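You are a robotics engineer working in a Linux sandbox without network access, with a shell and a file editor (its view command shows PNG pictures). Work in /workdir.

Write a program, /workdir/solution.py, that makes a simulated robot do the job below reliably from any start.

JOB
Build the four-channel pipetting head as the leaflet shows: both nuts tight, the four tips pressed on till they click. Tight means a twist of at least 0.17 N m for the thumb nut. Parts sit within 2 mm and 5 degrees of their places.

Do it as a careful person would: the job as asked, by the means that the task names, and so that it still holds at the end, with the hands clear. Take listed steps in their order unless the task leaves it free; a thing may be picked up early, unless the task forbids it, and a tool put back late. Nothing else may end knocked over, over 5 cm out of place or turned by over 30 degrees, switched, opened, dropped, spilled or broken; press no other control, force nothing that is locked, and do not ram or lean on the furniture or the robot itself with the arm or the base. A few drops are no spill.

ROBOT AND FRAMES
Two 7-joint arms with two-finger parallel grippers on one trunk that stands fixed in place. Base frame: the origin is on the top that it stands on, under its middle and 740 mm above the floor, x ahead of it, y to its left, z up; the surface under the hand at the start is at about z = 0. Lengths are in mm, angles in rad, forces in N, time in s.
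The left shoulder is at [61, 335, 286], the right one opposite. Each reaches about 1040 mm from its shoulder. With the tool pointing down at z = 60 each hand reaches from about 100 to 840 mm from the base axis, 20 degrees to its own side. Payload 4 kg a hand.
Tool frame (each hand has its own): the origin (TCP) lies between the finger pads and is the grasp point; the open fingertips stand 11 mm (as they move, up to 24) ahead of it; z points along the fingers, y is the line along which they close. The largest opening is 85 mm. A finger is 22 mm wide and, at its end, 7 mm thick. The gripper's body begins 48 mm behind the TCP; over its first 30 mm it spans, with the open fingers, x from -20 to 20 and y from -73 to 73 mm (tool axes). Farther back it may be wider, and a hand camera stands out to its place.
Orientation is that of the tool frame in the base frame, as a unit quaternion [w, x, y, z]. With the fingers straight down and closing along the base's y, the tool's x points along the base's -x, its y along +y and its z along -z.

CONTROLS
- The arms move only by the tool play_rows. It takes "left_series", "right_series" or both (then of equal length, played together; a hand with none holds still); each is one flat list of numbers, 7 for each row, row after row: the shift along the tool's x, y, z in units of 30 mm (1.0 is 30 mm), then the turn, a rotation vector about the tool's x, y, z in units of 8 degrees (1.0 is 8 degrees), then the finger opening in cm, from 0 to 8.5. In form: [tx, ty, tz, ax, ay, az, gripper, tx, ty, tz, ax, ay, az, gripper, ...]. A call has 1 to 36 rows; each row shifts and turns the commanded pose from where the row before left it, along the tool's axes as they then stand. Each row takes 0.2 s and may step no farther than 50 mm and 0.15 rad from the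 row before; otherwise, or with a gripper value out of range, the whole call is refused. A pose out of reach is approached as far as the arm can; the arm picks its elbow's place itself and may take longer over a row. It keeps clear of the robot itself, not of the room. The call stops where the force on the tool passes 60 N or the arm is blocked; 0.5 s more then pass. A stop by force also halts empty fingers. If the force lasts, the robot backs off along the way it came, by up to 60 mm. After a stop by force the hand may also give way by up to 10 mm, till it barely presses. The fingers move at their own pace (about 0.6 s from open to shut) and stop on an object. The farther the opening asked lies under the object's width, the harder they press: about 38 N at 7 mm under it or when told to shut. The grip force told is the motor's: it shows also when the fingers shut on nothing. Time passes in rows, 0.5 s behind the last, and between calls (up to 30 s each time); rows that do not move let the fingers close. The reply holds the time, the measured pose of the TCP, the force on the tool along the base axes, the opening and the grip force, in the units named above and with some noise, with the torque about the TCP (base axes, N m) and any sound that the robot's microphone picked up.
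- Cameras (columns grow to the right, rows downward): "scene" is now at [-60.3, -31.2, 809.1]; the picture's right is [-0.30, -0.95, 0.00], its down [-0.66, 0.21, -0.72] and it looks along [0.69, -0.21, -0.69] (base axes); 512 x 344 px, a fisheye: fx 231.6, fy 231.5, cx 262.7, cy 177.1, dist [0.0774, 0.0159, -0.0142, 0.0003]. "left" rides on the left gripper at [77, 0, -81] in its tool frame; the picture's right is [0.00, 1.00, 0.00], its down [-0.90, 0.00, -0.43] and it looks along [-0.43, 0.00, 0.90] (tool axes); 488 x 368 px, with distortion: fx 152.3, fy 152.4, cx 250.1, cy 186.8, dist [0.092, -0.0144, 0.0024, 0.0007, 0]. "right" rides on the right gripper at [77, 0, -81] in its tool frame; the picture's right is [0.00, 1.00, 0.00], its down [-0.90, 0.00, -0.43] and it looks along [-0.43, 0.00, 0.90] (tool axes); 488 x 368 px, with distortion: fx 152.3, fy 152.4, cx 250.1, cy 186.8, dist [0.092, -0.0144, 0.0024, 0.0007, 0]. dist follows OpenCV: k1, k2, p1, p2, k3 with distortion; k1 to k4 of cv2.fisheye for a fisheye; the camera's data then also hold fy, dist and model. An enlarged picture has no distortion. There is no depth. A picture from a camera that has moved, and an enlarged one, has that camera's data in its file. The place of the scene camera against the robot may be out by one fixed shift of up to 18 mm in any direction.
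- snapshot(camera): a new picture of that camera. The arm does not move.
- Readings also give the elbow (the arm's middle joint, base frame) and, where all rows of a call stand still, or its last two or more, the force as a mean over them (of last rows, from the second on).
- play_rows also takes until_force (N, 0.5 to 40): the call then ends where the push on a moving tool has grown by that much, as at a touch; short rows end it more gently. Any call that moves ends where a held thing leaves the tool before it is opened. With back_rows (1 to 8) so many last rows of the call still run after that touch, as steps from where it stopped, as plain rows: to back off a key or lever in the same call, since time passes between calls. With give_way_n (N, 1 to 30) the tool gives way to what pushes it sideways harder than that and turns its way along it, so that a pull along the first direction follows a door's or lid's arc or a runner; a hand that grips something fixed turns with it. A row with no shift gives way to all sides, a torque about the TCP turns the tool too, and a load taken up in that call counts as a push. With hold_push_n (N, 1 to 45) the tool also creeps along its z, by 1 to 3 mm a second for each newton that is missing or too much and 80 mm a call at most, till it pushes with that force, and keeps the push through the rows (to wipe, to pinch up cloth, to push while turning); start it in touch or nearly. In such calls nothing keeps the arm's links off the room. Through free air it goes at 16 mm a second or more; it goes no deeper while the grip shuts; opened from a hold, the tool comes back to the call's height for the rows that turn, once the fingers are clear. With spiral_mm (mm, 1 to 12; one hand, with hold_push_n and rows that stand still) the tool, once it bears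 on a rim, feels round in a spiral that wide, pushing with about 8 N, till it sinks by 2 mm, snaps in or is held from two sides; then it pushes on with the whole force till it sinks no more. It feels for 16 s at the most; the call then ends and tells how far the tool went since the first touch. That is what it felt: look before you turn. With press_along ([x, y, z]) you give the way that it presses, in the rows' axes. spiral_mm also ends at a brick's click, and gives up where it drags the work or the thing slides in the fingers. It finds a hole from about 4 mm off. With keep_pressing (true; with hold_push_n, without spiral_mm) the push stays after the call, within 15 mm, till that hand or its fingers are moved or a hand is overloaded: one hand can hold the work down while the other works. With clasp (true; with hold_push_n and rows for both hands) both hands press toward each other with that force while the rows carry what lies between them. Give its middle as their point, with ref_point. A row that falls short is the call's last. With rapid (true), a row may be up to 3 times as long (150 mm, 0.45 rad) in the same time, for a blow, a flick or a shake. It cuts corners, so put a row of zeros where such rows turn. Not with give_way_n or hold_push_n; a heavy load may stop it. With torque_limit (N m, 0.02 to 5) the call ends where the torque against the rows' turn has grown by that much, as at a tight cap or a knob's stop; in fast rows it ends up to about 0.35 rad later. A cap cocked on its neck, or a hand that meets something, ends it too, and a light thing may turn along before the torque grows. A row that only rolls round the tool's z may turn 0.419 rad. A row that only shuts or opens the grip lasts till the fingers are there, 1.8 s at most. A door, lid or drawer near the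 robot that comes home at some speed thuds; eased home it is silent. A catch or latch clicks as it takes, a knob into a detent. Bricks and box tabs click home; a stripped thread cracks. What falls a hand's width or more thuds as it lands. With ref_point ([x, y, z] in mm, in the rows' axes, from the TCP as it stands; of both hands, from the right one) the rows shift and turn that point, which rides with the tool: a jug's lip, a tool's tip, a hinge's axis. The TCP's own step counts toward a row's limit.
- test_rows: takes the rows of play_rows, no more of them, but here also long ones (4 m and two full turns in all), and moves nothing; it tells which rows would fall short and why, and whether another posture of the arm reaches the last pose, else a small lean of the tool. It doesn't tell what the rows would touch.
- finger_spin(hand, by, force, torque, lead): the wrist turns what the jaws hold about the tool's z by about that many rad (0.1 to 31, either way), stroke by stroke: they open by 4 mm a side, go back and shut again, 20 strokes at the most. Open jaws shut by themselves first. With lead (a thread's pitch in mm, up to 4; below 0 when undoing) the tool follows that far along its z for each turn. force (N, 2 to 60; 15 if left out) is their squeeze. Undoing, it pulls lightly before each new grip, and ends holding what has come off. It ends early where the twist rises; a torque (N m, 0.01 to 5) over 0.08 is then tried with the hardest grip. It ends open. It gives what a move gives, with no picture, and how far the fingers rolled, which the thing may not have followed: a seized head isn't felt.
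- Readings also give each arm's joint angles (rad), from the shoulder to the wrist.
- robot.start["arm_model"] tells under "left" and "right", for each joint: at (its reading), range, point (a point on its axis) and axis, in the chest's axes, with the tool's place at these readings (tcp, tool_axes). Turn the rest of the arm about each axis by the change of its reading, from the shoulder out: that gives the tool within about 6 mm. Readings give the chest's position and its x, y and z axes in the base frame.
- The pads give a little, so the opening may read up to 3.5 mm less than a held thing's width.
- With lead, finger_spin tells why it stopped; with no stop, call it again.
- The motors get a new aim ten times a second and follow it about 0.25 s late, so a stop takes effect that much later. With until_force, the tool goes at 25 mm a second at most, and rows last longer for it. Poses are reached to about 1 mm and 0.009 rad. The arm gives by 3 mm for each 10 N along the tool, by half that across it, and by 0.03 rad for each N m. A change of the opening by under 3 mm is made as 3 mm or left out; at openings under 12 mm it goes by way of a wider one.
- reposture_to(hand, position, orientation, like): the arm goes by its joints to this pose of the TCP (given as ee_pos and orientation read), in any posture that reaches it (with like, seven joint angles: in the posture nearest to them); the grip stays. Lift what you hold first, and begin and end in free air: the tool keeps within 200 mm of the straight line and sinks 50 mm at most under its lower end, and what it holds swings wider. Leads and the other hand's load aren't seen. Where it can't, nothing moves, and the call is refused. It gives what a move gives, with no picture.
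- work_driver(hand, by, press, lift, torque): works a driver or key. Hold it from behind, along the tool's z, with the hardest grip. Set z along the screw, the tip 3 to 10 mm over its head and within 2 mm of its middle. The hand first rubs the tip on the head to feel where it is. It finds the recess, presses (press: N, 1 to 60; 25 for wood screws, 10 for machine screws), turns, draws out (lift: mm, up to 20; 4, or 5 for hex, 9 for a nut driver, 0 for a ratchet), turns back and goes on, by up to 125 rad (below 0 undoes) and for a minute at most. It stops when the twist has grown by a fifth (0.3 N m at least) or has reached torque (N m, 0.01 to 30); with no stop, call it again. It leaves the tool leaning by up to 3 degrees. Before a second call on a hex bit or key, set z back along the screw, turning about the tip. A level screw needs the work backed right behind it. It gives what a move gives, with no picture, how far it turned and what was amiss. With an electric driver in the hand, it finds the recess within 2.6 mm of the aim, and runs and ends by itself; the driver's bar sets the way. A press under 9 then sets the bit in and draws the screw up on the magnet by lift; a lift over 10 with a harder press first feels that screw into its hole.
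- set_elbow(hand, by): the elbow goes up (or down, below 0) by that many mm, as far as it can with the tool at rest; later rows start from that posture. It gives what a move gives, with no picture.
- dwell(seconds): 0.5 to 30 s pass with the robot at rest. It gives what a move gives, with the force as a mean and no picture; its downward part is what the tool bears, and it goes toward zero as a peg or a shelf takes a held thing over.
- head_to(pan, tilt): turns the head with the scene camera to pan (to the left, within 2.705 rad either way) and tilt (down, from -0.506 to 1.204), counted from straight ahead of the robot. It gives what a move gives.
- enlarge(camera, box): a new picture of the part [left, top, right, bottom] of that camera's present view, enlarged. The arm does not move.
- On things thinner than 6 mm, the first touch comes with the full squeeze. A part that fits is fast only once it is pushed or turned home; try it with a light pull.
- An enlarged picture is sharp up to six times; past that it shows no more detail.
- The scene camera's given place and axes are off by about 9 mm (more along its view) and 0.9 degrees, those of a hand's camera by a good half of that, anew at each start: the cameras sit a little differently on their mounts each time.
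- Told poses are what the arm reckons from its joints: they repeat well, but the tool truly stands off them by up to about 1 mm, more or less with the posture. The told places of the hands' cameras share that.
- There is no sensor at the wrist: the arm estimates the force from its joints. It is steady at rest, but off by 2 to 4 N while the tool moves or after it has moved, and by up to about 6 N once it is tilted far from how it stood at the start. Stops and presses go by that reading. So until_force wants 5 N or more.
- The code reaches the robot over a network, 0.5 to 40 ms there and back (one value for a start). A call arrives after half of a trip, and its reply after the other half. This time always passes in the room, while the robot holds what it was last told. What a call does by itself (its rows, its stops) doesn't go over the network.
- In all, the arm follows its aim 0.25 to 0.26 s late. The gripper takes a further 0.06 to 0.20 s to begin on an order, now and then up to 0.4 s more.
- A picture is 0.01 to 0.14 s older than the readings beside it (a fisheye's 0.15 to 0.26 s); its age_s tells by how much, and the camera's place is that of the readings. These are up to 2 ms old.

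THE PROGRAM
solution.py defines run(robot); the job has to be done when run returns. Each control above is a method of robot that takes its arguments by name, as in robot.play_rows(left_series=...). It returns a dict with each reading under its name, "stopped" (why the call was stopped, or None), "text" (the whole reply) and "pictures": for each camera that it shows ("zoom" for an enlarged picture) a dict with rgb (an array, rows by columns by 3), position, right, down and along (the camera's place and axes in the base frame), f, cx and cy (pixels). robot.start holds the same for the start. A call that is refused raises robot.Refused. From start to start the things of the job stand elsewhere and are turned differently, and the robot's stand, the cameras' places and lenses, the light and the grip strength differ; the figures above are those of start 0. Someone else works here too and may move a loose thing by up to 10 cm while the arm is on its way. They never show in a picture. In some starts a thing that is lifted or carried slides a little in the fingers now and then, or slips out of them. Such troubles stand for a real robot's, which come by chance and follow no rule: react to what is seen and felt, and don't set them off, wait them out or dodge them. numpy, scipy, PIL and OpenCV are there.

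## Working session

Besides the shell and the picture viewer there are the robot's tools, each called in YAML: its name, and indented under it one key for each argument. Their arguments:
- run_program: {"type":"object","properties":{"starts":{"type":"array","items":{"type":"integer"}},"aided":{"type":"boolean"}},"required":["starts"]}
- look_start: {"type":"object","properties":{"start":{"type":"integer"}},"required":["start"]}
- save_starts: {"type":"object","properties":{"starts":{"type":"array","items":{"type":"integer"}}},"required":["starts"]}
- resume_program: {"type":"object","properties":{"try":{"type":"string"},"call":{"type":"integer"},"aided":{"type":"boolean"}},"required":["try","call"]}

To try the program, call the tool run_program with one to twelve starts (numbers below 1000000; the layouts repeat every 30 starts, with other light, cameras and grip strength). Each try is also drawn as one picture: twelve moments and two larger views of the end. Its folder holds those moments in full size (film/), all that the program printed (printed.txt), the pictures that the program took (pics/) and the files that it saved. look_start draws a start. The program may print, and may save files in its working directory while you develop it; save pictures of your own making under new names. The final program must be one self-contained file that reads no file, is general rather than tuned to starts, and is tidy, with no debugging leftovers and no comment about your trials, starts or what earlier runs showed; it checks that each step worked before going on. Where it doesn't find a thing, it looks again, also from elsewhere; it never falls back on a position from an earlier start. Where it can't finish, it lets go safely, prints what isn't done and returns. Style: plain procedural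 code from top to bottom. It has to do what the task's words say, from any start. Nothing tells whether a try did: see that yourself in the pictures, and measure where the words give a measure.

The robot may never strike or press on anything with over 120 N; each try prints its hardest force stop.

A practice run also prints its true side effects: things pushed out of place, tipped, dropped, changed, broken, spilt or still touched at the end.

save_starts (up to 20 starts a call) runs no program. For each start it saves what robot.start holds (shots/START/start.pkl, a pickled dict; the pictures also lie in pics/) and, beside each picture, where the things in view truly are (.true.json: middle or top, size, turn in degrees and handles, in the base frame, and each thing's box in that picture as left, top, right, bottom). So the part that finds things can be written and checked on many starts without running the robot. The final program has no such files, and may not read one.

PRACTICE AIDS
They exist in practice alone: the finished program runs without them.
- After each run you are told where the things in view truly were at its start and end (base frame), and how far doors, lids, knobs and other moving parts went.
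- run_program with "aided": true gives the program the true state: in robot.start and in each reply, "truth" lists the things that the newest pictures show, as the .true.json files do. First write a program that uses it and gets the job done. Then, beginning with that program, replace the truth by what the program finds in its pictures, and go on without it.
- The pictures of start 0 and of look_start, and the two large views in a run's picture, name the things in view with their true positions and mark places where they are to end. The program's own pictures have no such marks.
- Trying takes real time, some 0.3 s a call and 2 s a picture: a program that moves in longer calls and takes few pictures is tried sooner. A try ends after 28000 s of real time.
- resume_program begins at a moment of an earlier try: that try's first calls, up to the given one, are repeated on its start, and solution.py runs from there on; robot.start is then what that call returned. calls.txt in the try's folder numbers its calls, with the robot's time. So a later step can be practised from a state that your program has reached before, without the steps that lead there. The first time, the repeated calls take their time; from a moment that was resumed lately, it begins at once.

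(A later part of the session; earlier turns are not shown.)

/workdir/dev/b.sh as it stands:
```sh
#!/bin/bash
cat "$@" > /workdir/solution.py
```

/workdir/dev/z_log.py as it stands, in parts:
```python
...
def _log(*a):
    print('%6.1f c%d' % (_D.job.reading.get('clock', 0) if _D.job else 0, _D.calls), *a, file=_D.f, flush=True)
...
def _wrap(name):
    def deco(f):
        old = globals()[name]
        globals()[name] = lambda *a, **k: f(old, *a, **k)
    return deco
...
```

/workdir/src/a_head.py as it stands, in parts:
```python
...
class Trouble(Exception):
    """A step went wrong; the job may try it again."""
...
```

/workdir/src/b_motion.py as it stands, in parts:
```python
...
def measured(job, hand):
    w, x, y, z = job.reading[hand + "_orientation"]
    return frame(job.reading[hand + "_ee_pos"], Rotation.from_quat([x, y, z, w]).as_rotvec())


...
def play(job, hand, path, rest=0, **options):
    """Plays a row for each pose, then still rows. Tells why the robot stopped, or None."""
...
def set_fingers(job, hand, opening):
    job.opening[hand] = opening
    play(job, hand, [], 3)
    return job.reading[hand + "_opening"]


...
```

```bash
cd /workdir && grep -h -B3 -A6 "left the tool" runs/0[12]*/log.txt | cut -c1-200 | head -150; grep -c "grasp " runs/0[12]*/log.txt | awk -F: '{s+=$2} END {print s}'; grep -h "SLID" runs/0[12]*/log.txt | cut -c1-100
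```

```text
 274.2 c158 locate guide left 0.82 [486.65 310.58  14.  ] tilt 0.00 moved [ 2.05 -0.97  0.  ] TRUE d=[-0.35 -0.42  0.  ] tilt 0 016_loc.jpg
 274.2 c159 grasp guide left hold [-4.   0.  22.4] lean -0.00 tilt 0.00 roll 1.37 strain 0.14
 278.3 c161   feel 9  off [0.52 0.72 0.6 ] F [0.0, -1.1, 2.0] 
 281.3 c165     play_rows stopped: stopped in row 4 (left hand): the held thing left the tool; the commanded pose is now the measured one
 282.6 c165   MOVEFAIL left at [487.1 315.4 152.8] goal [329.8   60.29 176.5 ] [-0.   -0.    0.24] [ 0.19  0.46  0.23  1.81 -0.13  0.88 -1.24] ["left joints allow a turn about the tool's z of: [5.411,
 282.6 c165 PRINT Trying again: the left hand did not get to [330.  60. 176.] (stopped in row 4 (left hand): the held thing left the tool; the commanded pose is now the measured one).
 288.3 c169 update left gone [] missing [] 017_upd.jpg
 288.3 c169     new guide [482.05 313.51  14.  ] tilt 0.00 TRUE d=[0.05 0.51 0.  ] tilt 0
 294.9 c175 locate guide left 0.79 [482.08 311.9   14.  ] tilt 0.00 moved [ 0.03 -1.62  0.  ] TRUE d=[ 0.08 -1.1   0.  ] tilt 0 018_loc.jpg
 294.9 c176 grasp guide left hold [-4.   0.  22.4] lean -0.00 tilt 0.00 roll 1.28 strain 0.17
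 299.1 c178   feel 9  off [-0.34  0.21  0.1 ] F [0.3, -0.2, 0.6] 
 307.1 c183   held 1 0.68 0.68 d [0.73 0.08 0.06] dlean -0.002 open 30.1 TRUE d=[ 0.47 -0.4  -0.  ] tilt 0 019_held.jpg
--
 213.1 c114 locate piston right 0.48 [271.27 173.35   4.  ] tilt 0.00 moved [0.13 0.18 0.  ] TRUE d=[ 1.27 -0.65 -0.5 ] tilt 0 010_loc.jpg
 213.1 c115 grasp piston right hold [ 0.   0.  82.2] lean -0.00 tilt 0.00 roll 0.29 strain 0.00
 217.5 c117   feel 9  off [ 0.13 -0.35  0.1 ] F [-0.4, 0.4, 2.0] 
 219.0 c119     play_rows stopped: stopped in row 6 (right hand): the held thing left the tool; the commanded pose is now the measured one
 220.9 c119   MOVEFAIL right at [271.3 173.5 112. ] goal [271.27 173.35 111.2 ] [-0.  0.  0.] [ 1.08  0.75 -0.17  1.41  0.14  0.99  0.19] ["right joints allow a turn about the tool's z of: [4.014, -3.
 220.9 c119 PRINT Trying again: the right hand did not get to [271. 173. 111.] (stopped in row 6 (right hand): the held thing left the tool; the commanded pose is now the measured one).
 227.2 c123 update right gone [] missing [] 011_upd.jpg
 227.2 c123     new piston [271.27 174.1    4.  ] tilt 0.00 TRUE d=[ 0.27 -0.9  -0.5 ] tilt 0
 231.5 c129 locate piston right 0.56 [258.8  298.91   4.  ] tilt 0.00 moved [-0.77  0.26  0.  ] TRUE d=[ 0.8  -1.09 -0.5 ] tilt 0 012_loc.jpg
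 231.5 c130 grasp piston right hold [ 0.   0.  82.2] lean -0.00 tilt 0.00 roll -1.57 strain 0.49
 235.8 c132   feel 9  off [ 0.1  -0.41  0.5 ] F [-1.9, 1.9, 2.0] 
 245.7 c137   held 1 0.48 0.49 d [-0.22  0.06  0.19] dlean -0.002 open 8.0 TRUE d=[ 0.18 -0.7  -0.6 ] tilt 0 013_held.jpg
--
 301.3 c177 locate ring right 0.72 [ 420.57 -131.79    0.  ] tilt 0.00 moved [ 1.83 -0.54  0.  ] TRUE d=[ 0.57 -0.79 -0.5 ] tilt 0 021_loc.jpg
 301.3 c178 grasp ring right hold [ 0.   0.  25.5] lean -0.00 tilt 0.00 roll 1.46 strain 0.33
 305.9 c180   feel 9  off [-0.37 -0.51  0.3 ] F [0.9, -0.3, 1.3] 
 309.5 c184     play_rows stopped: stopped in row 9 (right hand): the held thing left the tool; the commanded pose is now the measured one heard: thud
 311.8 c184   MOVEFAIL right at [345.8 -68.1 170.9] goal [329.96 -55.07 179.4 ] [ 0.   -0.01 -0.03] [ 0.27  0.44 -0.65  1.89  0.33  0.93  0.72] ["right joints allow a turn about the tool's z of: [5.41
 311.8 c184 PRINT Trying again: the right hand did not get to [330. -55. 179.] (stopped in row 9 (right hand): the held thing left the tool; the commanded pose is now the measured one).
 317.9 c188 update right gone [] missing [] 022_upd.jpg
 317.9 c188     new ring [ 417.03 -102.28    0.  ] tilt 0.00 TRUE d=[ 0.03 -1.28 -0.5 ] tilt 180
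 325.5 c194 locate ring right 0.65 [160.03  63.67   0.  ] tilt 0.00 moved [-1.03 -1.69  0.  ] TRUE d=[-0.97 -0.33 -0.5 ] tilt 0 023_loc.jpg
 325.5 c195 grasp ring right hold [ 0.   0.  25.5] lean -0.00 tilt 0.00 roll -0.93 strain 0.36
 329.9 c197   feel 9  off [0.27 0.23 0.7 ] F [-0.6, 0.8, -0.8] 
 333.5 c201     play_rows stopped: stopped in row 12 (right hand): the held thing left the tool; the commanded pose is now the measured one heard: thud
 336.3 c201   MOVEFAIL right at [225.6  18.1 169.7] goal [329.9  -54.41 179.6 ] [0.   0.   0.71] [ 0.8   0.38 -0.42  1.91  0.2   0.88 -0.47] ["right joints allow a turn about the tool's z of: [3.491, 
 336.3 c201 PRINT Trying again: the right hand did not get to [330. -54. 180.] (stopped in row 12 (right hand): the held thing left the tool; the commanded pose is now the measured one).
 341.7 c205 update right gone [] missing [] 024_upd.jpg
 341.7 c205     new ring [201.8   33.84   0.  ] tilt 0.00 TRUE d=[-0.2  -1.16 -0.5 ] tilt 0
 350.3 c211 locate ring right 0.67 [256.99  47.67  12.  ] tilt 0.00 moved [1.52 1.66 0.  ] TRUE d=[-0.01 -0.33 -0.5 ] tilt 0 025_loc.jpg
 350.3 c212 grasp ring right hold [ 0.   0.  25.5] lean -0.00 tilt 0.00 roll -0.11 strain 0.15
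 354.9 c214   feel 9  off [-0.09  0.53  0.7 ] F [2.2, 0.3, 1.6] 
 362.8 c219   held 1 0.62 0.64 d [ 0.72 -0.06 -1.06] dlean 0.010 open 16.0 TRUE d=[-0.53 -0.31 -0.3 ] tilt 0 026_held.jpg
--
 216.9 c131 locate piston left 0.66 [356.53 212.55   4.  ] tilt 0.00 moved [0.65 0.17 0.  ] TRUE d=[ 0.53  0.55 -0.5 ] tilt 0 012_loc.jpg
 216.9 c132 grasp piston left hold [ 0.   0.  82.2] lean -0.00 tilt 0.00 roll -1.52 strain 0.29
 221.6 c135   feel 9  off [-0.83  0.05 -0.2 ] F [1.2, -1.0, 2.0] 
 223.1 c137     play_rows stopped: stopped in row 6 (left hand): the held thing left the tool; the commanded pose is now the measured one
 225.0 c137   MOVEFAIL left at [356.4 212.4 111.3] goal [356.53 212.55 111.2 ] [-0.  0.  0.] [ 0.12  0.37 -0.33  2.19  0.2   0.61  1.3 ] ["left joints allow a turn about the tool's z of: [2.967, -5.93
 225.0 c137 PRINT Trying again: the left hand did not get to [357. 213. 111.] (stopped in row 6 (left hand): the held thing left the tool; the commanded pose is now the measured one).
 231.3 c141 update left gone [] missing [] 013_upd.jpg
 231.3 c141     new piston [356.53 212.55   4.  ] tilt 0.00 TRUE d=[ 0.53  0.55 -0.5 ] tilt 0
 236.2 c148 locate piston left 0.62 [353.11 253.75   4.  ] tilt 0.00 moved [-0.51 -1.43  0.  ] TRUE d=[ 0.11 -0.25 -0.5 ] tilt 0 014_loc.jpg
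 236.2 c149 grasp piston left hold [ 0.   0.  82.2] lean -0.00 tilt 0.00 roll 0.32 strain 0.36
 240.8 c152   feel 9  off [0.29 0.25 0.7 ] F [0.2, -0.1, 2.4] 
 250.4 c158   held 1 0.43 0.43 d [-0.   -0.04 -0.01] dlean 0.000 open 8.0 TRUE d=[ 0.2   0.71 -0.3 ] tilt 0 015_held.jpg
403
 149.1 c92   SLID [-0.23 -0.   -1.59] -0.014
 184.2 c114   SLID [-1.01 -0.   -1.35] -0.012
 194.0 c122   SLID [-1.1   0.    0.08] -0.012
 217.5 c142   SLID [-0.15 -0.   -1.25] 0.014
 225.6 c150   SLID [-0.87 -0.   -1.92] -0.028
 229.1 c154   SLID [-0.64 -0.   -0.09] 0.002
 232.6 c158   SLID [-1.13 -0.   -1.08] -0.006
 241.1 c166   SLID [0.51 0.   0.55] 0.022
 245.4 c170   SLID [1.65 0.   1.04] 0.017
 308.6 c214   SLID [-0.62 -0.   -1.52] -0.003
 340.5 c235   SLID [17.36 -0.   -4.41] 0.281
 353.1 c240   SLID [-8.29 -0.   -4.3 ] -0.001
 357.4 c244   SLID [ 5.7  -0.   -4.53] 0.157
 375.3 c258   SLID [1.11 0.   1.26] 0.014
 126.4 c72   SLID [-0.64 -0.   -0.29] -0.004
 152.0 c92   SLID [ 0.15 -0.   -0.09] -0.004
 206.5 c133   SLID [12.87 -0.   -1.8 ] 0.193
 210.2 c136   SLID [-11.53   0.     1.74] -0.180
 214.7 c139   SLID [11.49  0.   -1.09] 0.172
 223.0 c143   SLID [-12.83  -0.     0.65] -0.191
 250.7 c165   SLID [16.71 -0.   -4.95] 0.305
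 260.9 c169   SLID [-9.06 -0.    0.79] -0.103
 264.7 c172   SLID [ 41.69   0.   -10.22] 0.579
 273.0 c176   SLID [-45.8   -0.    16.14] -0.618
 276.2 c179   SLID [-2.38  0.    0.18] -0.039
 305.1 c199   SLID [14.23  0.   -0.96] 0.216
 308.7 c202   SLID [-8.95 -0.   -5.54] -0.009
 313.3 c206   SLID [-0.07 -0.   -2.91] 0.067
 174.3 c82   SLID [ 7.04 -0.   -7.51] 0.218
 294.5 c182   SLID [33.5   0.   -7.88] 0.498
 304.6 c186   SLID [-34.83  -0.     7.76] -0.505
 493.7 c305   SLID [ 0.51  0.   -1.19] 0.016
 522.6 c323   SLID [ 0.25  0.   -1.06] 0.014
 548.0 c341   SLID [-0.23  0.   -1.29] 0.013
 573.2 c359   SLID [ 0.11  0.   -1.16] 0.015
 598.1 c377   SLID [ 0.45  0.   -1.12] 0.013
 623.1 c395   SLID [-0.67  0.   -0.82] 0.014
 648.6 c413   SLID [ 0.    0.   -1.05] 0.010
 292.9 c164   SLID [0.94 0.   2.28] 0.004
 313.7 c176   SLID [-0.96  0.   -0.34] -0.143
 459.0 c258   SLID [1.89 0.   1.04] -0.001
 313.4 c179   SLID [ 0.03  0.   -1.75] 0.026
 385.6 c220   SLID [-0.76  0.   -1.29] 0.007
 389.8 c224   SLID [-0.11  0.    0.28] 0.019
 578.1 c332   SLID [-0.98 -0.   -0.7 ] -0.020
 610.0 c352   SLID [-0.67  0.   -0.25] -0.002
 619.7 c360   SLID [-0.17 -0.   -0.32] -0.129
 653.3 c387   SLID [-0.6   0.    0.86] 0.029
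 657.8 c391   SLID [-0.79  0.   -0.33] -0.048
 666.1 c399   SLID [-0.02 -0.   -0.05] -0.009
 670.2 c403   SLID [-0.09 -0.    0.19] -0.013
 674.4 c407   SLID [-0.13  0.   -0.07] -0.005
 343.5 c203   SLID [ 1.07  0.   -2.98] 0.014
 253.7 c144   SLID [-0.81  0.    0.78] -0.016
1176.2 c488   SLID [-1.19  0.    4.14] -0.049
 197.0 c105   SLID [-0.09  0.    7.06] 0.002
 283.1 c166   SLID [0.12 0.   2.86] 0.001
1211.6 c511   SLID [-1.82  0.    6.34] -0.058
 338.2 c229   SLID [-0.08  0.    2.15] 0.000
 753.9 c497   SLID [-0.   0.   2.6] 0.000
 229.0 c150   SLID [-0.08  0.   12.83] 0.000
```

```bash
cd /workdir && cat > dev/z_drop.py <<'EOF'

# ======== dev: simulated slips
_X = SimpleNamespace(rng=None, rows=None, p={'piston': .3, 'tip': .3, 'guide': .35, 'clamp': .35, 'nut': .35, 'cylinder': .2, 'ring': .1}, n={})
@_wrap('grasp')
def _(old, job, thing, hand, pose):
    if _X.rng is None: _X.rng = np.random.default_rng(int(abs(job.base['left'][0, 3] * 1e4)))
    _X.rows = None
    if _X.rng.random() < _X.p[thing.kind] and _X.n.get(thing.kind, 0) < 2: _X.rows = int(_X.rng.integers(3, 22))
    return old(job, thing, hand, pose)
@_wrap('move')
def _(old, job, hand, path, rest=0):
    if _X.rows is not None and job.held and job.held.hand == hand:
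        if _X.rows >= len(path): _X.rows -= len(path)
        else:
            k, _X.rows = _X.rows, None
            _X.n[job.held.kind] = _X.n.get(job.held.kind, 0) + 1
            if k: play(job, hand, path[:k])
            shut = job.opening[hand]; job.opening[hand] = shut + 14
            _log('DROP', job.held.kind, (measured(job, hand) @ job.held.hold)[:3, 3])
            play(job, hand, path[k:k + 2], 3); set_fingers(job, hand, shut)
            raise Trouble('simulated slip')
    return old(job, hand, path, rest)
EOF
dev/b.sh src/*.py dev/z_log.py dev/z_drop.py && python3 dev/undef.py; cat dev/undef.py | head -40
```

```text
unused ['run']
import ast,builtins,sys,symtable
src=open('/workdir/solution.py').read(); top=symtable.symtable(src,'s','exec')
known={s.get_name() for s in top.get_symbols() if s.is_assigned() or s.is_imported() or s.is_namespace()}|set(dir(builtins))
used=set()
def walk(t):
    for s in t.get_symbols():
        if s.is_global() and s.is_referenced():
            used.add(s.get_name())
            if s.get_name() not in known: print('undefined',s.get_name(),'in',t.get_name())
    for c in t.get_children(): walk(c)
walk(top)
print('unused',[n for n in known-set(dir(builtins))-used if not n.startswith('_')])
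import inspect
ns={}; exec(compile(src.split('# ======== dev')[0],'s','exec'),ns)
for node in ast.walk(ast.parse(src.split('# ======== dev')[0])):
    if isinstance(node,ast.Call) and isinstance(node.func,ast.Name) and inspect.isfunction(getattr(ns.get(node.func.id),'__wrapped__',ns.get(node.func.id))):
        if any(isinstance(a,ast.Starred) for a in node.args): continue
        try: inspect.signature(ns[node.func.id]).bind(*node.args,**{k.arg:0 for k in node.keywords if k.arg})
        except TypeError as e: print('line',node.lineno,node.func.id,e)
```

run_program:
  starts: [39,41,42,43,44,45,46,47,49]
  aided: true

```text
start 39: the program ran to its end; ended at 355 s after 227 calls; force stops 0; side effects: none; picture: runs/028_start39/film.png
truly, at the start (base frame, mm): piston middle [221.0, 163.0, 46.0], turned 93.0 degrees; seal ring middle [379.0, -71.0, 5.0], turned -163.0 degrees; cylinder middle [382.0, -354.0, 32.0], turned -24.0 degrees; piston middle [224.0, 121.0, 46.0], turned 93.0 degrees; cylinder middle [411.0, -166.0, 32.0], turned 120.0 degrees; piston middle [226.0, 79.0, 46.0], turned 93.0 degrees; seal ring middle [197.0, -48.0, 5.0], turned 14.0 degrees; cylinder middle [345.0, -162.0, 32.0], turned 2.0 degrees; piston middle [228.0, 37.0, 46.0], turned 93.0 degrees; seal ring middle [360.0, -112.0, 5.0], turned -154.0 degrees; cylinder middle [205.0, -273.0, 32.0], turned 166.0 degrees; guide plate middle [459.0, 73.0, 18.0], turned -89.0 degrees; clamp plate middle [519.0, 74.0, 18.0], turned -89.0 degrees; pipette tip middle [289.0, -326.0, 54.0], turned 98.0 degrees; pipette tip middle [294.0, -368.0, 54.0], turned 98.0 degrees; pipette tip middle [300.0, -410.0, 54.0], turned 98.0 degrees
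truly, at the end (base frame, mm): piston middle [280.0, -185.0, 62.0], turned -168.0 degrees; seal ring middle [379.0, -71.0, 5.0], turned -163.0 degrees; cylinder middle [382.0, -354.0, 32.0], turned -24.0 degrees; piston middle [280.0, -158.0, 62.0], turned 90.0 degrees; cylinder middle [411.0, -166.0, 32.0], turned 120.0 degrees; piston middle [280.0, -132.0, 62.0], turned 79.0 degrees; seal ring middle [197.0, -48.0, 5.0], turned 14.0 degrees; cylinder middle [345.0, -162.0, 32.0], turned 2.0 degrees; piston middle [280.0, -104.0, 62.0], turned 90.0 degrees; seal ring middle [367.0, -117.0, 5.0], turned -150.0 degrees; cylinder middle [205.0, -273.0, 32.0], turned 166.0 degrees; guide plate middle [353.0, -57.0, 9.0], turned -96.0 degrees; clamp plate middle [519.0, 74.0, 18.0], turned -89.0 degrees; pipette tip middle [289.0, -326.0, 54.0], turned 98.0 degrees; pipette tip middle [294.0, -368.0, 54.0], turned 98.0 degrees; pipette tip middle [300.0, -410.0, 54.0], turned 98.0 degrees
Trying again: simulated slip.
Trying again: simulated slip.
Trying again: the guide plate cannot be gripped.
Trying again: the guide plate cannot be gripped.
Trying again: the guide plate cannot be gripped.
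Trying again: the guide plate cannot be gripped.
Trying again: the guide plate cannot be gripped.
Trying again: the guide plate cannot be gripped.
Trying again: the guide plate cannot be gripped.
Trying again: the guide plate cannot be gripped.
Trying again: the guide plate cannot be gripped.
Trying again: the guide plate cannot be gripped.
Stopped: a guide plate could not be fitted. Not done: guide plate, seal ring, seal ring, seal ring, seal ring, cylinder, cylinder, cylinder, cylinder, clamp plate, thumb nut, thumb nut, tip, tip, tip, tip

start 41: the program ran to its end; ended at 479 s after 258 calls; force stops 0; side effects: none; picture: runs/028_start41/film.png
truly, at the start (base frame, mm): piston middle [274.0, 310.0, 46.0], turned 91.0 degrees; seal ring middle [382.0, -19.0, 5.0], turned -88.0 degrees; cylinder middle [454.0, -98.0, 32.0], turned 29.0 degrees; piston middle [274.0, 268.0, 46.0], turned 91.0 degrees; cylinder middle [461.0, 38.0, 32.0], turned 147.0 degrees; piston middle [275.0, 226.0, 46.0], turned 91.0 degrees; seal ring middle [400.0, 62.0, 5.0], turned -168.0 degrees; cylinder middle [218.0, -195.0, 44.0], turned -57.0 degrees; piston middle [275.0, 184.0, 46.0], turned 91.0 degrees; seal ring middle [387.0, -82.0, 5.0], turned 13.0 degrees; cylinder middle [424.0, -55.0, 32.0], turned 165.0 degrees; guide plate middle [370.0, 206.0, 18.0], turned -79.0 degrees; clamp plate middle [429.0, 217.0, 18.0], turned -79.0 degrees; pipette tip middle [259.0, -202.0, 54.0], turned 102.0 degrees; pipette tip middle [267.0, -244.0, 54.0], turned 102.0 degrees; pipette tip middle [276.0, -285.0, 54.0], turned 102.0 degrees
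truly, at the end (base frame, mm): piston middle [155.0, 267.0, 6.0], turned 99.0 degrees; seal ring middle [382.0, -19.0, 5.0], turned -88.0 degrees; cylinder middle [454.0, -98.0, 32.0], turned 29.0 degrees; piston middle [280.0, 45.0, 62.0], turned 90.0 degrees; cylinder middle [461.0, 38.0, 32.0], turned 147.0 degrees; piston middle [280.0, 19.0, 62.0], turned 101.0 degrees; seal ring middle [400.0, 62.0, 5.0], turned -168.0 degrees; cylinder middle [218.0, -195.0, 44.0], turned -57.0 degrees; piston middle [119.0, 34.0, 6.0], turned 28.0 degrees; seal ring middle [387.0, -82.0, 5.0], turned 13.0 degrees; cylinder middle [424.0, -55.0, 32.0], turned 165.0 degrees; guide plate middle [370.0, 206.0, 18.0], turned -79.0 degrees; clamp plate middle [429.0, 217.0, 18.0], turned -79.0 degrees; pipette tip middle [259.0, -202.0, 54.0], turned 102.0 degrees; pipette tip middle [267.0, -244.0, 54.0], turned 102.0 degrees; pipette tip middle [276.0, -285.0, 54.0], turned 102.0 degrees
Trying again: simulated slip.
Trying again: simulated slip.
Trying again: the piston cannot be gripped.
Trying again: the piston cannot be gripped.
Trying again: the piston cannot be gripped.
Trying again: the piston cannot be gripped.
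Trying again: the piston cannot be gripped.
Trying again: the piston cannot be gripped.
Stopped: a piston could not be fitted. Not done: piston, piston, guide plate, seal ring, seal ring, seal ring, seal ring, cylinder, cylinder, cylinder, cylinder, clamp plate, thumb nut, thumb nut, tip, tip, tip, tip

start 42: the simulator could not run this start; take another

start 43: the simulator could not run this start; take another

start 44: the program ran to its end; ended at 1228 s after 769 calls; force stops 0; side effects: ph seal0 on the floor; picture: runs/028_start44/film.png
truly, at the start (base frame, mm): piston middle [240.0, 261.0, 46.0], turned 118.0 degrees; seal ring middle [210.0, -51.0, 5.0], turned 10.0 degrees; cylinder middle [361.0, 8.0, 32.0], turned 154.0 degrees; piston middle [260.0, 224.0, 46.0], turned 118.0 degrees; seal ring middle [228.0, 62.0, 5.0], turned 38.0 degrees; cylinder middle [399.0, -244.0, 32.0], turned 94.0 degrees; piston middle [280.0, 187.0, 46.0], turned 118.0 degrees; seal ring middle [440.0, -175.0, 5.0], turned 137.0 degrees; cylinder middle [351.0, -251.0, 32.0], turned 22.0 degrees; piston middle [300.0, 150.0, 46.0], turned 118.0 degrees; seal ring middle [224.0, 143.0, 17.0], turned -12.0 degrees; cylinder middle [175.0, -203.0, 32.0], turned -64.0 degrees; guide plate middle [429.0, 136.0, 18.0], turned -80.0 degrees; clamp plate middle [488.0, 146.0, 18.0], turned -80.0 degrees; pipette tip middle [259.0, -320.0, 54.0], turned 80.0 degrees; pipette tip middle [252.0, -361.0, 54.0], turned 80.0 degrees
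truly, at the end (base frame, mm): piston middle [280.0, -81.0, 62.0], turned -123.0 degrees; seal ring middle [-290.0, 354.0, -735.0], turned -145.0 degrees; cylinder middle [361.0, 8.0, 32.0], turned 154.0 degrees; piston middle [280.0, -54.0, 62.0], turned 90.0 degrees; seal ring middle [280.0, -81.0, 75.0], turned 60.0 degrees; cylinder middle [399.0, -244.0, 32.0], turned 94.0 degrees; piston middle [280.0, -108.0, 62.0], turned 110.0 degrees; seal ring middle [280.0, -54.0, 75.0], turned 137.0 degrees; cylinder middle [351.0, -251.0, 32.0], turned 22.0 degrees; piston middle [280.0, -135.0, 62.0], turned 112.0 degrees; seal ring middle [280.0, -108.0, 75.0], turned 3.0 degrees; cylinder middle [175.0, -203.0, 32.0], turned -64.0 degrees; guide plate middle [280.0, -95.0, 66.0], turned -90.0 degrees; clamp plate middle [488.0, 146.0, 18.0], turned -80.0 degrees; pipette tip middle [259.0, -320.0, 54.0], turned 80.0 degrees; pipette tip middle [252.0, -361.0, 54.0], turned 80.0 degrees
Trying again: simulated slip.
Trying again: simulated slip.
Trying again: simulated slip.
Trying again: simulated slip.
Stopped: a seal ring could not be found. Not done: seal ring, cylinder, cylinder, cylinder, cylinder, clamp plate, thumb nut, thumb nut, tip, tip, tip, tip

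start 45: the program ran to its end; ended at 867 s after 421 calls; force stops 0; side effects: none; picture: runs/028_start45/film.png
truly, at the start (base frame, mm): piston middle [345.0, 258.0, 46.0], turned 90.0 degrees; seal ring middle [190.0, 166.0, 5.0], turned -71.0 degrees; cylinder middle [513.0, -21.0, 32.0], turned 172.0 degrees; piston middle [345.0, 216.0, 46.0], turned 90.0 degrees; seal ring middle [209.0, 247.0, 5.0], turned -62.0 degrees; cylinder middle [512.0, -290.0, 8.0], turned -2.0 degrees; piston middle [345.0, 174.0, 46.0], turned 90.0 degrees; seal ring middle [405.0, 361.0, 5.0], turned 147.0 degrees; cylinder middle [243.0, -57.0, 32.0], turned -77.0 degrees; piston middle [345.0, 132.0, 46.0], turned 90.0 degrees; seal ring middle [316.0, 323.0, 5.0], turned -101.0 degrees; cylinder middle [192.0, -204.0, 32.0], turned 139.0 degrees; guide plate middle [453.0, 233.0, 18.0], turned -100.0 degrees; clamp plate middle [512.0, 223.0, 18.0], turned -100.0 degrees; pipette tip middle [474.0, -248.0, 54.0], turned 64.0 degrees; pipette tip middle [456.0, -286.0, 54.0], turned 64.0 degrees
truly, at the end (base frame, mm): piston middle [336.0, 263.0, 46.0], turned 93.0 degrees; seal ring middle [190.0, 166.0, 5.0], turned -71.0 degrees; cylinder middle [513.0, -21.0, 32.0], turned 172.0 degrees; piston middle [330.0, -5.0, 62.0], turned 90.0 degrees; seal ring middle [209.0, 247.0, 5.0], turned -62.0 degrees; cylinder middle [512.0, -290.0, 8.0], turned -2.0 degrees; piston middle [330.0, -58.0, 62.0], turned 89.0 degrees; seal ring middle [480.0, -120.0, 5.0], turned 147.0 degrees; cylinder middle [243.0, -57.0, 32.0], turned -77.0 degrees; piston middle [330.0, -32.0, 62.0], turned 78.0 degrees; seal ring middle [430.0, -144.0, 5.0],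 turned -79.0 degrees; cylinder middle [192.0, -204.0, 32.0], turned 139.0 degrees; guide plate middle [456.0, 55.0, 15.0], turned -122.0 degrees; clamp plate middle [508.0, 223.0, 18.0], turned -94.0 degrees; pipette tip middle [474.0, -248.0, 54.0], turned 64.0 degrees; pipette tip middle [456.0, -286.0, 54.0], turned 64.0 degrees
Trying again: simulated slip.
Trying again: simulated slip.
Trying again: simulated slip.
Stopped: a piston could not be fitted. Not done: piston, guide plate, seal ring, seal ring, seal ring, seal ring, cylinder, cylinder, cylinder, cylinder, clamp plate, thumb nut, thumb nut, tip, tip, tip, tip

start 46: the program ran to its end; ended at 465 s after 269 calls; force stops 0; side effects: none; picture: runs/028_start46/film.png
truly, at the start (base frame, mm): piston middle [295.0, 258.0, 46.0], turned 90.0 degrees; seal ring middle [334.0, 270.0, 8.0], turned -84.0 degrees; cylinder middle [204.0, -434.0, 32.0], turned -175.0 degrees; piston middle [295.0, 216.0, 46.0], turned 90.0 degrees; cylinder middle [137.0, -277.0, 32.0], turned -26.0 degrees; piston middle [295.0, 174.0, 46.0], turned 90.0 degrees; cylinder middle [352.0, -19.0, 32.0], turned 141.0 degrees; piston middle [295.0, 132.0, 46.0], turned 90.0 degrees; seal ring middle [348.0, -132.0, 5.0], turned 2.0 degrees; cylinder middle [141.0, -222.0, 32.0], turned 169.0 degrees; guide plate middle [384.0, 240.0, 18.0], turned -92.0 degrees; clamp plate middle [444.0, 238.0, 18.0], turned -92.0 degrees; pipette tip middle [322.0, -228.0, 54.0], turned 73.0 degrees; pipette tip middle [310.0, -268.0, 54.0], turned 73.0 degrees; pipette tip middle [298.0, -308.0, 54.0], turned 73.0 degrees; pipette tip middle [286.0, -348.0, 54.0], turned 73.0 degrees
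truly, at the end (base frame, mm): piston middle [280.0, -58.0, 62.0], turned 90.0 degrees; seal ring middle [334.0, 270.0, 8.0], turned -84.0 degrees; cylinder middle [204.0, -434.0, 32.0], turned -175.0 degrees; piston middle [280.0, -5.0, 62.0], turned -157.0 degrees; cylinder middle [137.0, -277.0, 32.0], turned -26.0 degrees; piston middle [280.0, -31.0, 62.0], turned 101.0 degrees; seal ring middle [175.0, -12.0, 5.0], turned 42.0 degrees; cylinder middle [352.0, -19.0, 32.0], turned 141.0 degrees; piston middle [280.0, -86.0, 62.0], turned 113.0 degrees; cylinder middle [141.0, -222.0, 32.0], turned 169.0 degrees; guide plate middle [341.0, 111.0, 4.0], turned -90.0 degrees; clamp plate middle [445.0, 238.0, 18.0], turned -92.0 degrees; thumb nut middle [164.0, 50.0, 7.0], turned 121.0 degrees
Trying again: simulated slip.
Trying again: simulated slip.
Trying again: simulated slip.
Trying again: the guide plate cannot be gripped.
Trying again: the guide plate cannot be gripped.
Trying again: the guide plate cannot be gripped.
Trying again: the guide plate cannot be gripped.
Trying again: the guide plate cannot be gripped.
Trying again: the guide plate cannot be gripped.
Trying again: the guide plate cannot be gripped.
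Trying again: the guide plate cannot be gripped.
Trying again: the guide plate cannot be gripped.
Trying again: the guide plate cannot be gripped.
Trying again: the guide plate cannot be gripped.
Stopped: a guide plate could not be fitted. Not done: guide plate, seal ring, seal ring, seal ring, seal ring, cylinder, cylinder, cylinder, cylinder, clamp plate, thumb nut, thumb nut, tip, tip, tip, tip

start 47: the program ran to its end; ended at 1082 s after 648 calls; force stops 0; side effects: none; picture: runs/028_start47/film.png
truly, at the start (base frame, mm): cylinder middle [216.0, -141.0, 32.0], turned 84.0 degrees; seal ring middle [336.0, -55.0, 5.0], turned -100.0 degrees; cylinder middle [634.0, -352.0, 32.0], turned 153.0 degrees; cylinder middle [600.0, -231.0, 32.0], turned 121.0 degrees; piston middle [212.0, 17.0, 46.0], turned 140.0 degrees; seal ring middle [307.0, 6.0, 5.0], turned 97.0 degrees; cylinder middle [294.0, -405.0, 8.0], turned 146.0 degrees; guide plate middle [269.0, 138.0, 18.0], turned -55.0 degrees; clamp plate middle [318.0, 173.0, 18.0], turned -55.0 degrees; pipette tip middle [330.0, -292.0, 54.0], turned 146.0 degrees; pipette tip middle [365.0, -315.0, 54.0], turned 146.0 degrees; pipette tip middle [400.0, -338.0, 54.0], turned 146.0 degrees; pipette tip middle [435.0, -362.0, 54.0], turned 146.0 degrees; thumb nut middle [173.0, -233.0, 7.0], turned -113.0 degrees; leaflet middle [621.0, -8.0, 133.0], turned -45.0 degrees; peg board middle [369.0, -347.0, 12.0], turned -34.0 degrees
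truly, at the end (base frame, mm): seal ring middle [130.0, 32.0, 17.0], turned 36.0 degrees; seal ring middle [336.0, -55.0, 5.0], turned -100.0 degrees; cylinder middle [634.0, -352.0, 32.0], turned 153.0 degrees; piston middle [156.0, 15.0, 18.0], turned 96.0 degrees; cylinder middle [600.0, -231.0, 32.0], turned 121.0 degrees; seal ring middle [307.0, 6.0, 5.0], turned 97.0 degrees; cylinder middle [294.0, -405.0, 8.0], turned 146.0 degrees; guide plate middle [273.0, 140.0, 18.0], turned -58.0 degrees; clamp plate middle [318.0, 173.0, 18.0], turned -55.0 degrees; pipette tip middle [330.0, -292.0, 54.0], turned 146.0 degrees; pipette tip middle [365.0, -315.0, 54.0], turned 146.0 degrees; pipette tip middle [400.0, -338.0, 54.0], turned 146.0 degrees; pipette tip middle [435.0, -362.0, 54.0], turned 146.0 degrees
Trying again: simulated slip.
Trying again: simulated slip.
Trying again: the piston is not where it was.
Trying again: the piston is not where it was.
Trying again: the piston is not where it was.
Trying again: the piston is not where it was.
Trying again: the piston is not where it was.
Trying again: the piston is not where it was.
Trying again: the piston is not where it was.
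Trying again: the piston is not where it was.
Trying again: the piston is not where it was.
Trying again: the piston is not where it was.
Trying again: the piston is not where it was.
Stopped: a piston could not be found. Not done: piston, guide plate, seal ring, seal ring, seal ring, seal ring, cylinder, cylinder, cylinder, cylinder, clamp plate, thumb nut, thumb nut, tip, tip, tip, tip

start 49: the program ran to its end; ended at 1472 s after 792 calls; force stops 0; side effects: none; picture: runs/028_start49/film.png
truly, at the start (base frame, mm): piston middle [260.0, 327.0, 46.0], turned 99.0 degrees; seal ring middle [377.0, 33.0, 5.0], turned -144.0 degrees; cylinder middle [181.0, -264.0, 32.0], turned -103.0 degrees; piston middle [267.0, 286.0, 46.0], turned 99.0 degrees; seal ring middle [329.0, 267.0, 5.0], turned 83.0 degrees; cylinder middle [309.0, 29.0, 40.0], turned -43.0 degrees; piston middle [273.0, 244.0, 46.0], turned 99.0 degrees; seal ring middle [221.0, 65.0, 5.0], turned -37.0 degrees; cylinder middle [403.0, -10.0, 32.0], turned -9.0 degrees; piston middle [280.0, 203.0, 46.0], turned 99.0 degrees; seal ring middle [525.0, 208.0, 5.0], turned 80.0 degrees; cylinder middle [423.0, -210.0, 32.0], turned 146.0 degrees; guide plate middle [380.0, 245.0, 18.0], turned -90.0 degrees; clamp plate middle [440.0, 245.0, 18.0], turned -90.0 degrees; pipette tip middle [321.0, -223.0, 54.0], turned 77.0 degrees; pipette tip middle [312.0, -264.0, 54.0], turned 77.0 degrees
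truly, at the end (base frame, mm): piston middle [280.0, 45.0, 62.0], turned 90.0 degrees; seal ring middle [280.0, -9.0, 75.0], turned -177.0 degrees; cylinder middle [280.0, -35.0, 111.0], turned -37.0 degrees; piston middle [280.0, -9.0, 62.0], turned 101.0 degrees; seal ring middle [280.0, 45.0, 75.0], turned 138.0 degrees; cylinder middle [280.0, -9.0, 111.0], turned -128.0 degrees; piston middle [280.0, -35.0, 62.0], turned 145.0 degrees; seal ring middle [280.0, 19.0, 75.0], turned -103.0 degrees; cylinder middle [280.0, 45.0, 111.0], turned -20.0 degrees; piston middle [280.0, 19.0, 62.0], turned 101.0 degrees; seal ring middle [280.0, -36.0, 75.0], turned -88.0 degrees; cylinder middle [280.0, 18.0, 111.0], turned -168.0 degrees; guide plate middle [280.0, 5.0, 66.0], turned -90.0 degrees; clamp plate middle [280.0, 5.0, 124.0], turned -90.0 degrees; pipette tip middle [280.0, 45.0, 170.0], turned 91.0 degrees; pipette tip middle [280.0, -35.0, 170.0], turned 141.0 degrees
Trying again: simulated slip.
Trying again: simulated slip.
Trying again: simulated slip.
Trying again: simulated slip.
Trying again: simulated slip.
Trying again: simulated slip.
Trying again: simulated slip.
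The pipetting head is built.
```

```bash
cd /workdir; for s in 39 41 46; do echo "== $s"; grep -v -E "reposture|feel|held|seat|calib" runs/028_start$s/log.txt | awk '/DROP/{f=1} f' | cut -c1-200 | head -40; done
```

```text
== 39
 278.4 c189 DROP guide [458.4   72.82  52.2 ]
 281.4 c191 PRINT Trying again: simulated slip.
 287.3 c195 update right gone [] missing [] 017_upd.jpg
 287.3 c195     new guide [458.1   73.58  14.  ] tilt 0.00 TRUE d=[-0.9   0.58  0.  ] tilt 0
 294.4 c202 locate guide right 0.79 [458.12  73.02  14.  ] tilt 0.00 moved [ 0.02 -0.56  0.  ] TRUE d=[-0.88  0.02  0.  ] tilt 0 018_loc.jpg
 294.4 c203 grasp guide right hold [ 0.   0.  22.4] lean -0.00 tilt 0.00 roll 0.78 strain 0.00
 304.8 c211 DROP guide [384.54 -17.71 172.3 ]
 304.8 c212     play_rows stopped: None heard: thud
 307.8 c213 PRINT Trying again: simulated slip.
 312.1 c217 update right gone [] missing [] 019_upd.jpg
 312.1 c217     new guide [352.44 -58.17  14.  ] tilt 0.00 TRUE d=[-0.56 -1.17  9.  ] tilt 20
 318.1 c224 locate guide right 0.68 [354.08 -56.88   5.53] tilt 0.36 moved [ 0.25  1.41 -8.72] TRUE d=[-0.31  0.24  0.28] tilt 20 020_loc.jpg
 318.1 c224   plan guide [354.08 -56.88   5.53] None 10s
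 318.1 c224   plan guide [354.08 -56.88   5.53] None 9s
 318.1 c224   plan guide [354.08 -56.88   5.53] None 10s
 318.1 c224   plan guide [354.08 -56.88   5.53] None 8s
 318.1 c224   plan guide [354.08 -56.88   5.53] None 8s
 318.1 c224   plan guide [354.08 -56.88   5.53] None 7s
 318.1 c224   plan guide [354.08 -56.88   5.53] None 8s
 318.1 c224   plan guide [354.08 -56.88   5.53] None 14s
 318.1 c224   plan guide [354.08 -56.88   5.53] None 20s
 318.1 c224 PRINT Trying again: the guide plate cannot be gripped.
 318.1 c224   plan guide [354.08 -56.88   5.53] None 19s
 318.1 c224   plan guide [354.08 -56.88   5.53] None 11s
 318.1 c224   plan guide [354.08 -56.88   5.53] None 10s
 318.1 c224   plan guide [354.08 -56.88   5.53] None 9s
 318.1 c224   plan guide [354.08 -56.88   5.53] None 9s
 318.1 c224   plan guide [354.08 -56.88   5.53] None 9s
 318.1 c224   plan guide [354.08 -56.88   5.53] None 9s
 318.1 c224   plan guide [354.08 -56.88   5.53] None 11s
 318.1 c224   plan guide [354.08 -56.88   5.53] None 8s
 318.1 c224 PRINT Trying again: the guide plate cannot be gripped.
 318.1 c224   plan guide [354.08 -56.88   5.53] None 8s
 318.1 c224   plan guide [354.08 -56.88   5.53] None 8s
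 318.1 c224   plan guide [354.08 -56.88   5.53] None 10s
 318.1 c224   plan guide [354.08 -56.88   5.53] None 11s
 318.1 c224   plan guide [354.08 -56.88   5.53] None 15s
 318.1 c224   plan guide [354.08 -56.88   5.53] None 15s
 318.1 c224   plan guide [354.08 -56.88   5.53] None 13s
 318.1 c224   plan guide [354.08 -56.88   5.53] None 10s
== 41
 225.5 c143 DROP piston [216.73 276.16  49.4 ]
 228.6 c145 PRINT Trying again: simulated slip.
 232.5 c149 update right gone [] missing ['piston'] 011_upd.jpg
 245.0 c167 update scene gone [] missing [] 012_upd.jpg
 245.0 c167     new piston [490.95  45.89   7.  ] tilt 1.57 TRUE d=[211.32 -14.61 -55.  ] tilt 0
 277.8 c176 locate piston right 0.47 [274.86 183.42   4.  ] tilt 0.00 moved [-1.08  0.21  0.  ] TRUE d=[-0.14 -0.58 -0.5 ] tilt 0 013_loc.jpg
 277.8 c177 grasp piston right hold [ 0.   0.  82.2] lean -0.00 tilt 0.00 roll -0.76 strain 0.00
 288.6 c185 DROP piston [277.81  94.44 170.59]
 288.6 c186     play_rows stopped: None heard: thud
 291.4 c187 PRINT Trying again: simulated slip.
 299.0 c191 update right gone [] missing ['piston'] 014_upd.jpg
 314.6 c209 update scene gone [] missing [] 015_upd.jpg
 314.6 c209     new piston [ 492.96 -108.69    7.  ] tilt 1.57 TRUE d=[ 213.14 -169.19  -55.  ] tilt 0
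 314.6 c209   plan piston [490.95  45.89   7.  ] None 34s
 314.6 c209   plan piston [ 492.96 -108.69    7.  ] None 29s
 353.8 c213 update right gone [] missing [] 016_upd.jpg
 353.8 c213     new piston [491.37  -4.06   7.  ] tilt 1.57 TRUE d=[210.87 -64.56 -55.  ] tilt 0
 353.8 c213   plan piston [ 492.96 -108.69    7.  ] None 42s
 353.8 c213   plan piston [491.37  -4.06   7.  ] None 40s
 391.2 c216 update right gone [('piston', array([491.37,  -4.06,   7.  ]))] missing ['piston'] 017_upd.jpg
 399.8 c234 update scene gone [] missing [] 018_upd.jpg
 399.8 c234     new piston [ 492.8  -106.22    7.  ] tilt 1.57 TRUE d=[ 213.1  -166.72  -55.  ] tilt 0
 399.8 c234     new piston [490.74  35.01   7.  ] tilt 1.57 TRUE d=[210.53  31.51 -55.  ] tilt 0
 399.8 c234   plan piston [ 492.8  -106.22    7.  ] None 34s
 399.8 c234   plan piston [490.74  35.01   7.  ] None 56s
 436.5 c237 update right gone [] missing [] 019_upd.jpg
 436.5 c237     new piston [ 491.53 -296.63    7.  ] tilt 1.57 TRUE d=[ 211.11 -274.14  -55.  ] tilt 0
 436.5 c237   plan piston [490.74  35.01   7.  ] None 60s
 436.5 c237   plan piston [ 491.53 -296.63    7.  ] None 60s
 468.9 c240 update right gone [] missing ['piston'] 020_upd.jpg
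 478.2 c258 update scene gone [] missing [] 021_upd.jpg
 478.2 c258     new piston [ 492.78 -105.4     7.  ] tilt 1.57 TRUE d=[ 213.08 -165.9   -55.  ] tilt 0
 478.2 c258   plan piston [ 491.53 -296.63    7.  ] None 55s
 478.2 c258   plan piston [ 492.78 -105.4     7.  ] None 34s
 478.2 c258   plan piston [ 491.53 -296.63    7.  ] None 50s
 478.2 c258   plan piston [ 491.53 -296.63    7.  ] None 51s
 478.2 c258   plan piston [ 491.53 -296.63    7.  ] None 34s
 478.2 c258   plan piston [ 491.53 -296.63    7.  ] None 49s
 478.2 c258   plan piston [ 491.53 -296.63    7.  ] None 44s
 478.2 c258   plan piston [ 491.53 -296.63    7.  ] None 19s
== 46
 344.5 c189 DROP piston [294.08 130.91  23.3 ]
 347.4 c191 PRINT Trying again: simulated slip.
 351.3 c195 update right gone [] missing [] 022_upd.jpg
 351.3 c195     new piston [294.72 132.06   4.  ] tilt 0.00 TRUE d=[-0.28  0.06 -0.5 ] tilt 0
 355.9 c202 locate piston right 0.59 [294.97 131.78   4.  ] tilt 0.00 moved [ 0.24 -0.28  0.  ] TRUE d=[-0.03 -0.22 -0.5 ] tilt 0 023_loc.jpg
 355.9 c203 grasp piston right hold [ 0.   0.  82.2] lean -0.00 tilt 0.00 roll 0.67 strain 0.00
 363.3 c208 DROP piston [295.15 130.96  24.  ]
 366.1 c210 PRINT Trying again: simulated slip.
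 370.6 c214 update right gone [] missing [] 024_upd.jpg
 370.6 c214     new piston [293.98 131.32   4.  ] tilt 0.00 TRUE d=[-1.02 -0.68 -0.5 ] tilt 0
 375.2 c221 locate piston right 0.60 [294.25 131.16   4.  ] tilt 0.00 moved [ 0.27 -0.15  0.  ] TRUE d=[-0.75 -0.84 -0.5 ] tilt 0 025_loc.jpg
 375.2 c222 grasp piston right hold [ 0.   0.  82.2] lean -0.00 tilt 0.00 roll 0.08 strain 0.00
 403.8 c243 locate guide right 0.75 [383.73 239.72  14.  ] tilt 0.00 moved [-1.32 -1.35  0.  ] TRUE d=[-0.27 -0.28  0.  ] tilt 0 028_loc.jpg
 403.8 c244 grasp guide right hold [ 0.   0.  22.4] lean -0.00 tilt 0.00 roll 0.48 strain 0.38
 413.9 c252 DROP guide [345.4  134.33 172.1 ]
 413.9 c253     play_rows stopped: None heard: thud
 416.8 c254 PRINT Trying again: simulated slip.
 421.5 c258 update right gone [] missing [] 029_upd.jpg
 421.5 c258     new guide [340.98 107.83  14.  ] tilt 0.00 TRUE d=[-0.02 -3.17 14.  ] tilt 0
 421.5 c259     set_elbow right 423.9 [ 0.59  0.49 -0.37  1.54  0.18  1.14  1.4 ] [377.4, 19.7, 219.3]
 429.4 c266 locate guide right 0.73 [340.79 110.25   0.  ] tilt 0.00 moved [ -0.19   2.43 -14.  ] TRUE d=[-0.21 -0.75  0.  ] tilt 0 030_loc.jpg
 429.4 c266   plan guide [340.79 110.25   0.  ] None 14s
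 429.4 c266   plan guide [340.79 110.25   0.  ] None 9s
 429.4 c266   plan guide [340.79 110.25   0.  ] None 7s
 429.4 c266   plan guide [340.79 110.25   0.  ] None 10s
 429.4 c266   plan guide [340.79 110.25   0.  ] None 10s
 429.4 c266   plan guide [340.79 110.25   0.  ] None 15s
 429.4 c266   plan guide [340.79 110.25   0.  ] None 18s
 429.4 c266   plan guide [340.79 110.25   0.  ] None 14s
 429.4 c266   plan guide [340.79 110.25   0.  ] None 10s
 429.4 c266 PRINT Trying again: the guide plate cannot be gripped.
 429.4 c266   plan guide [340.79 110.25   0.  ] None 14s
 429.4 c266   plan guide [340.79 110.25   0.  ] None 15s
 429.4 c266   plan guide [340.79 110.25   0.  ] None 15s
 429.4 c266   plan guide [340.79 110.25   0.  ] None 20s
 429.4 c266   plan guide [340.79 110.25   0.  ] None 14s
 429.4 c266   plan guide [340.79 110.25   0.  ] None 15s
 429.4 c266   plan guide [340.79 110.25   0.  ] None 13s
 429.4 c266   plan guide [340.79 110.25   0.  ] None 10s
 429.4 c266   plan guide [340.79 110.25   0.  ] None 15s
```

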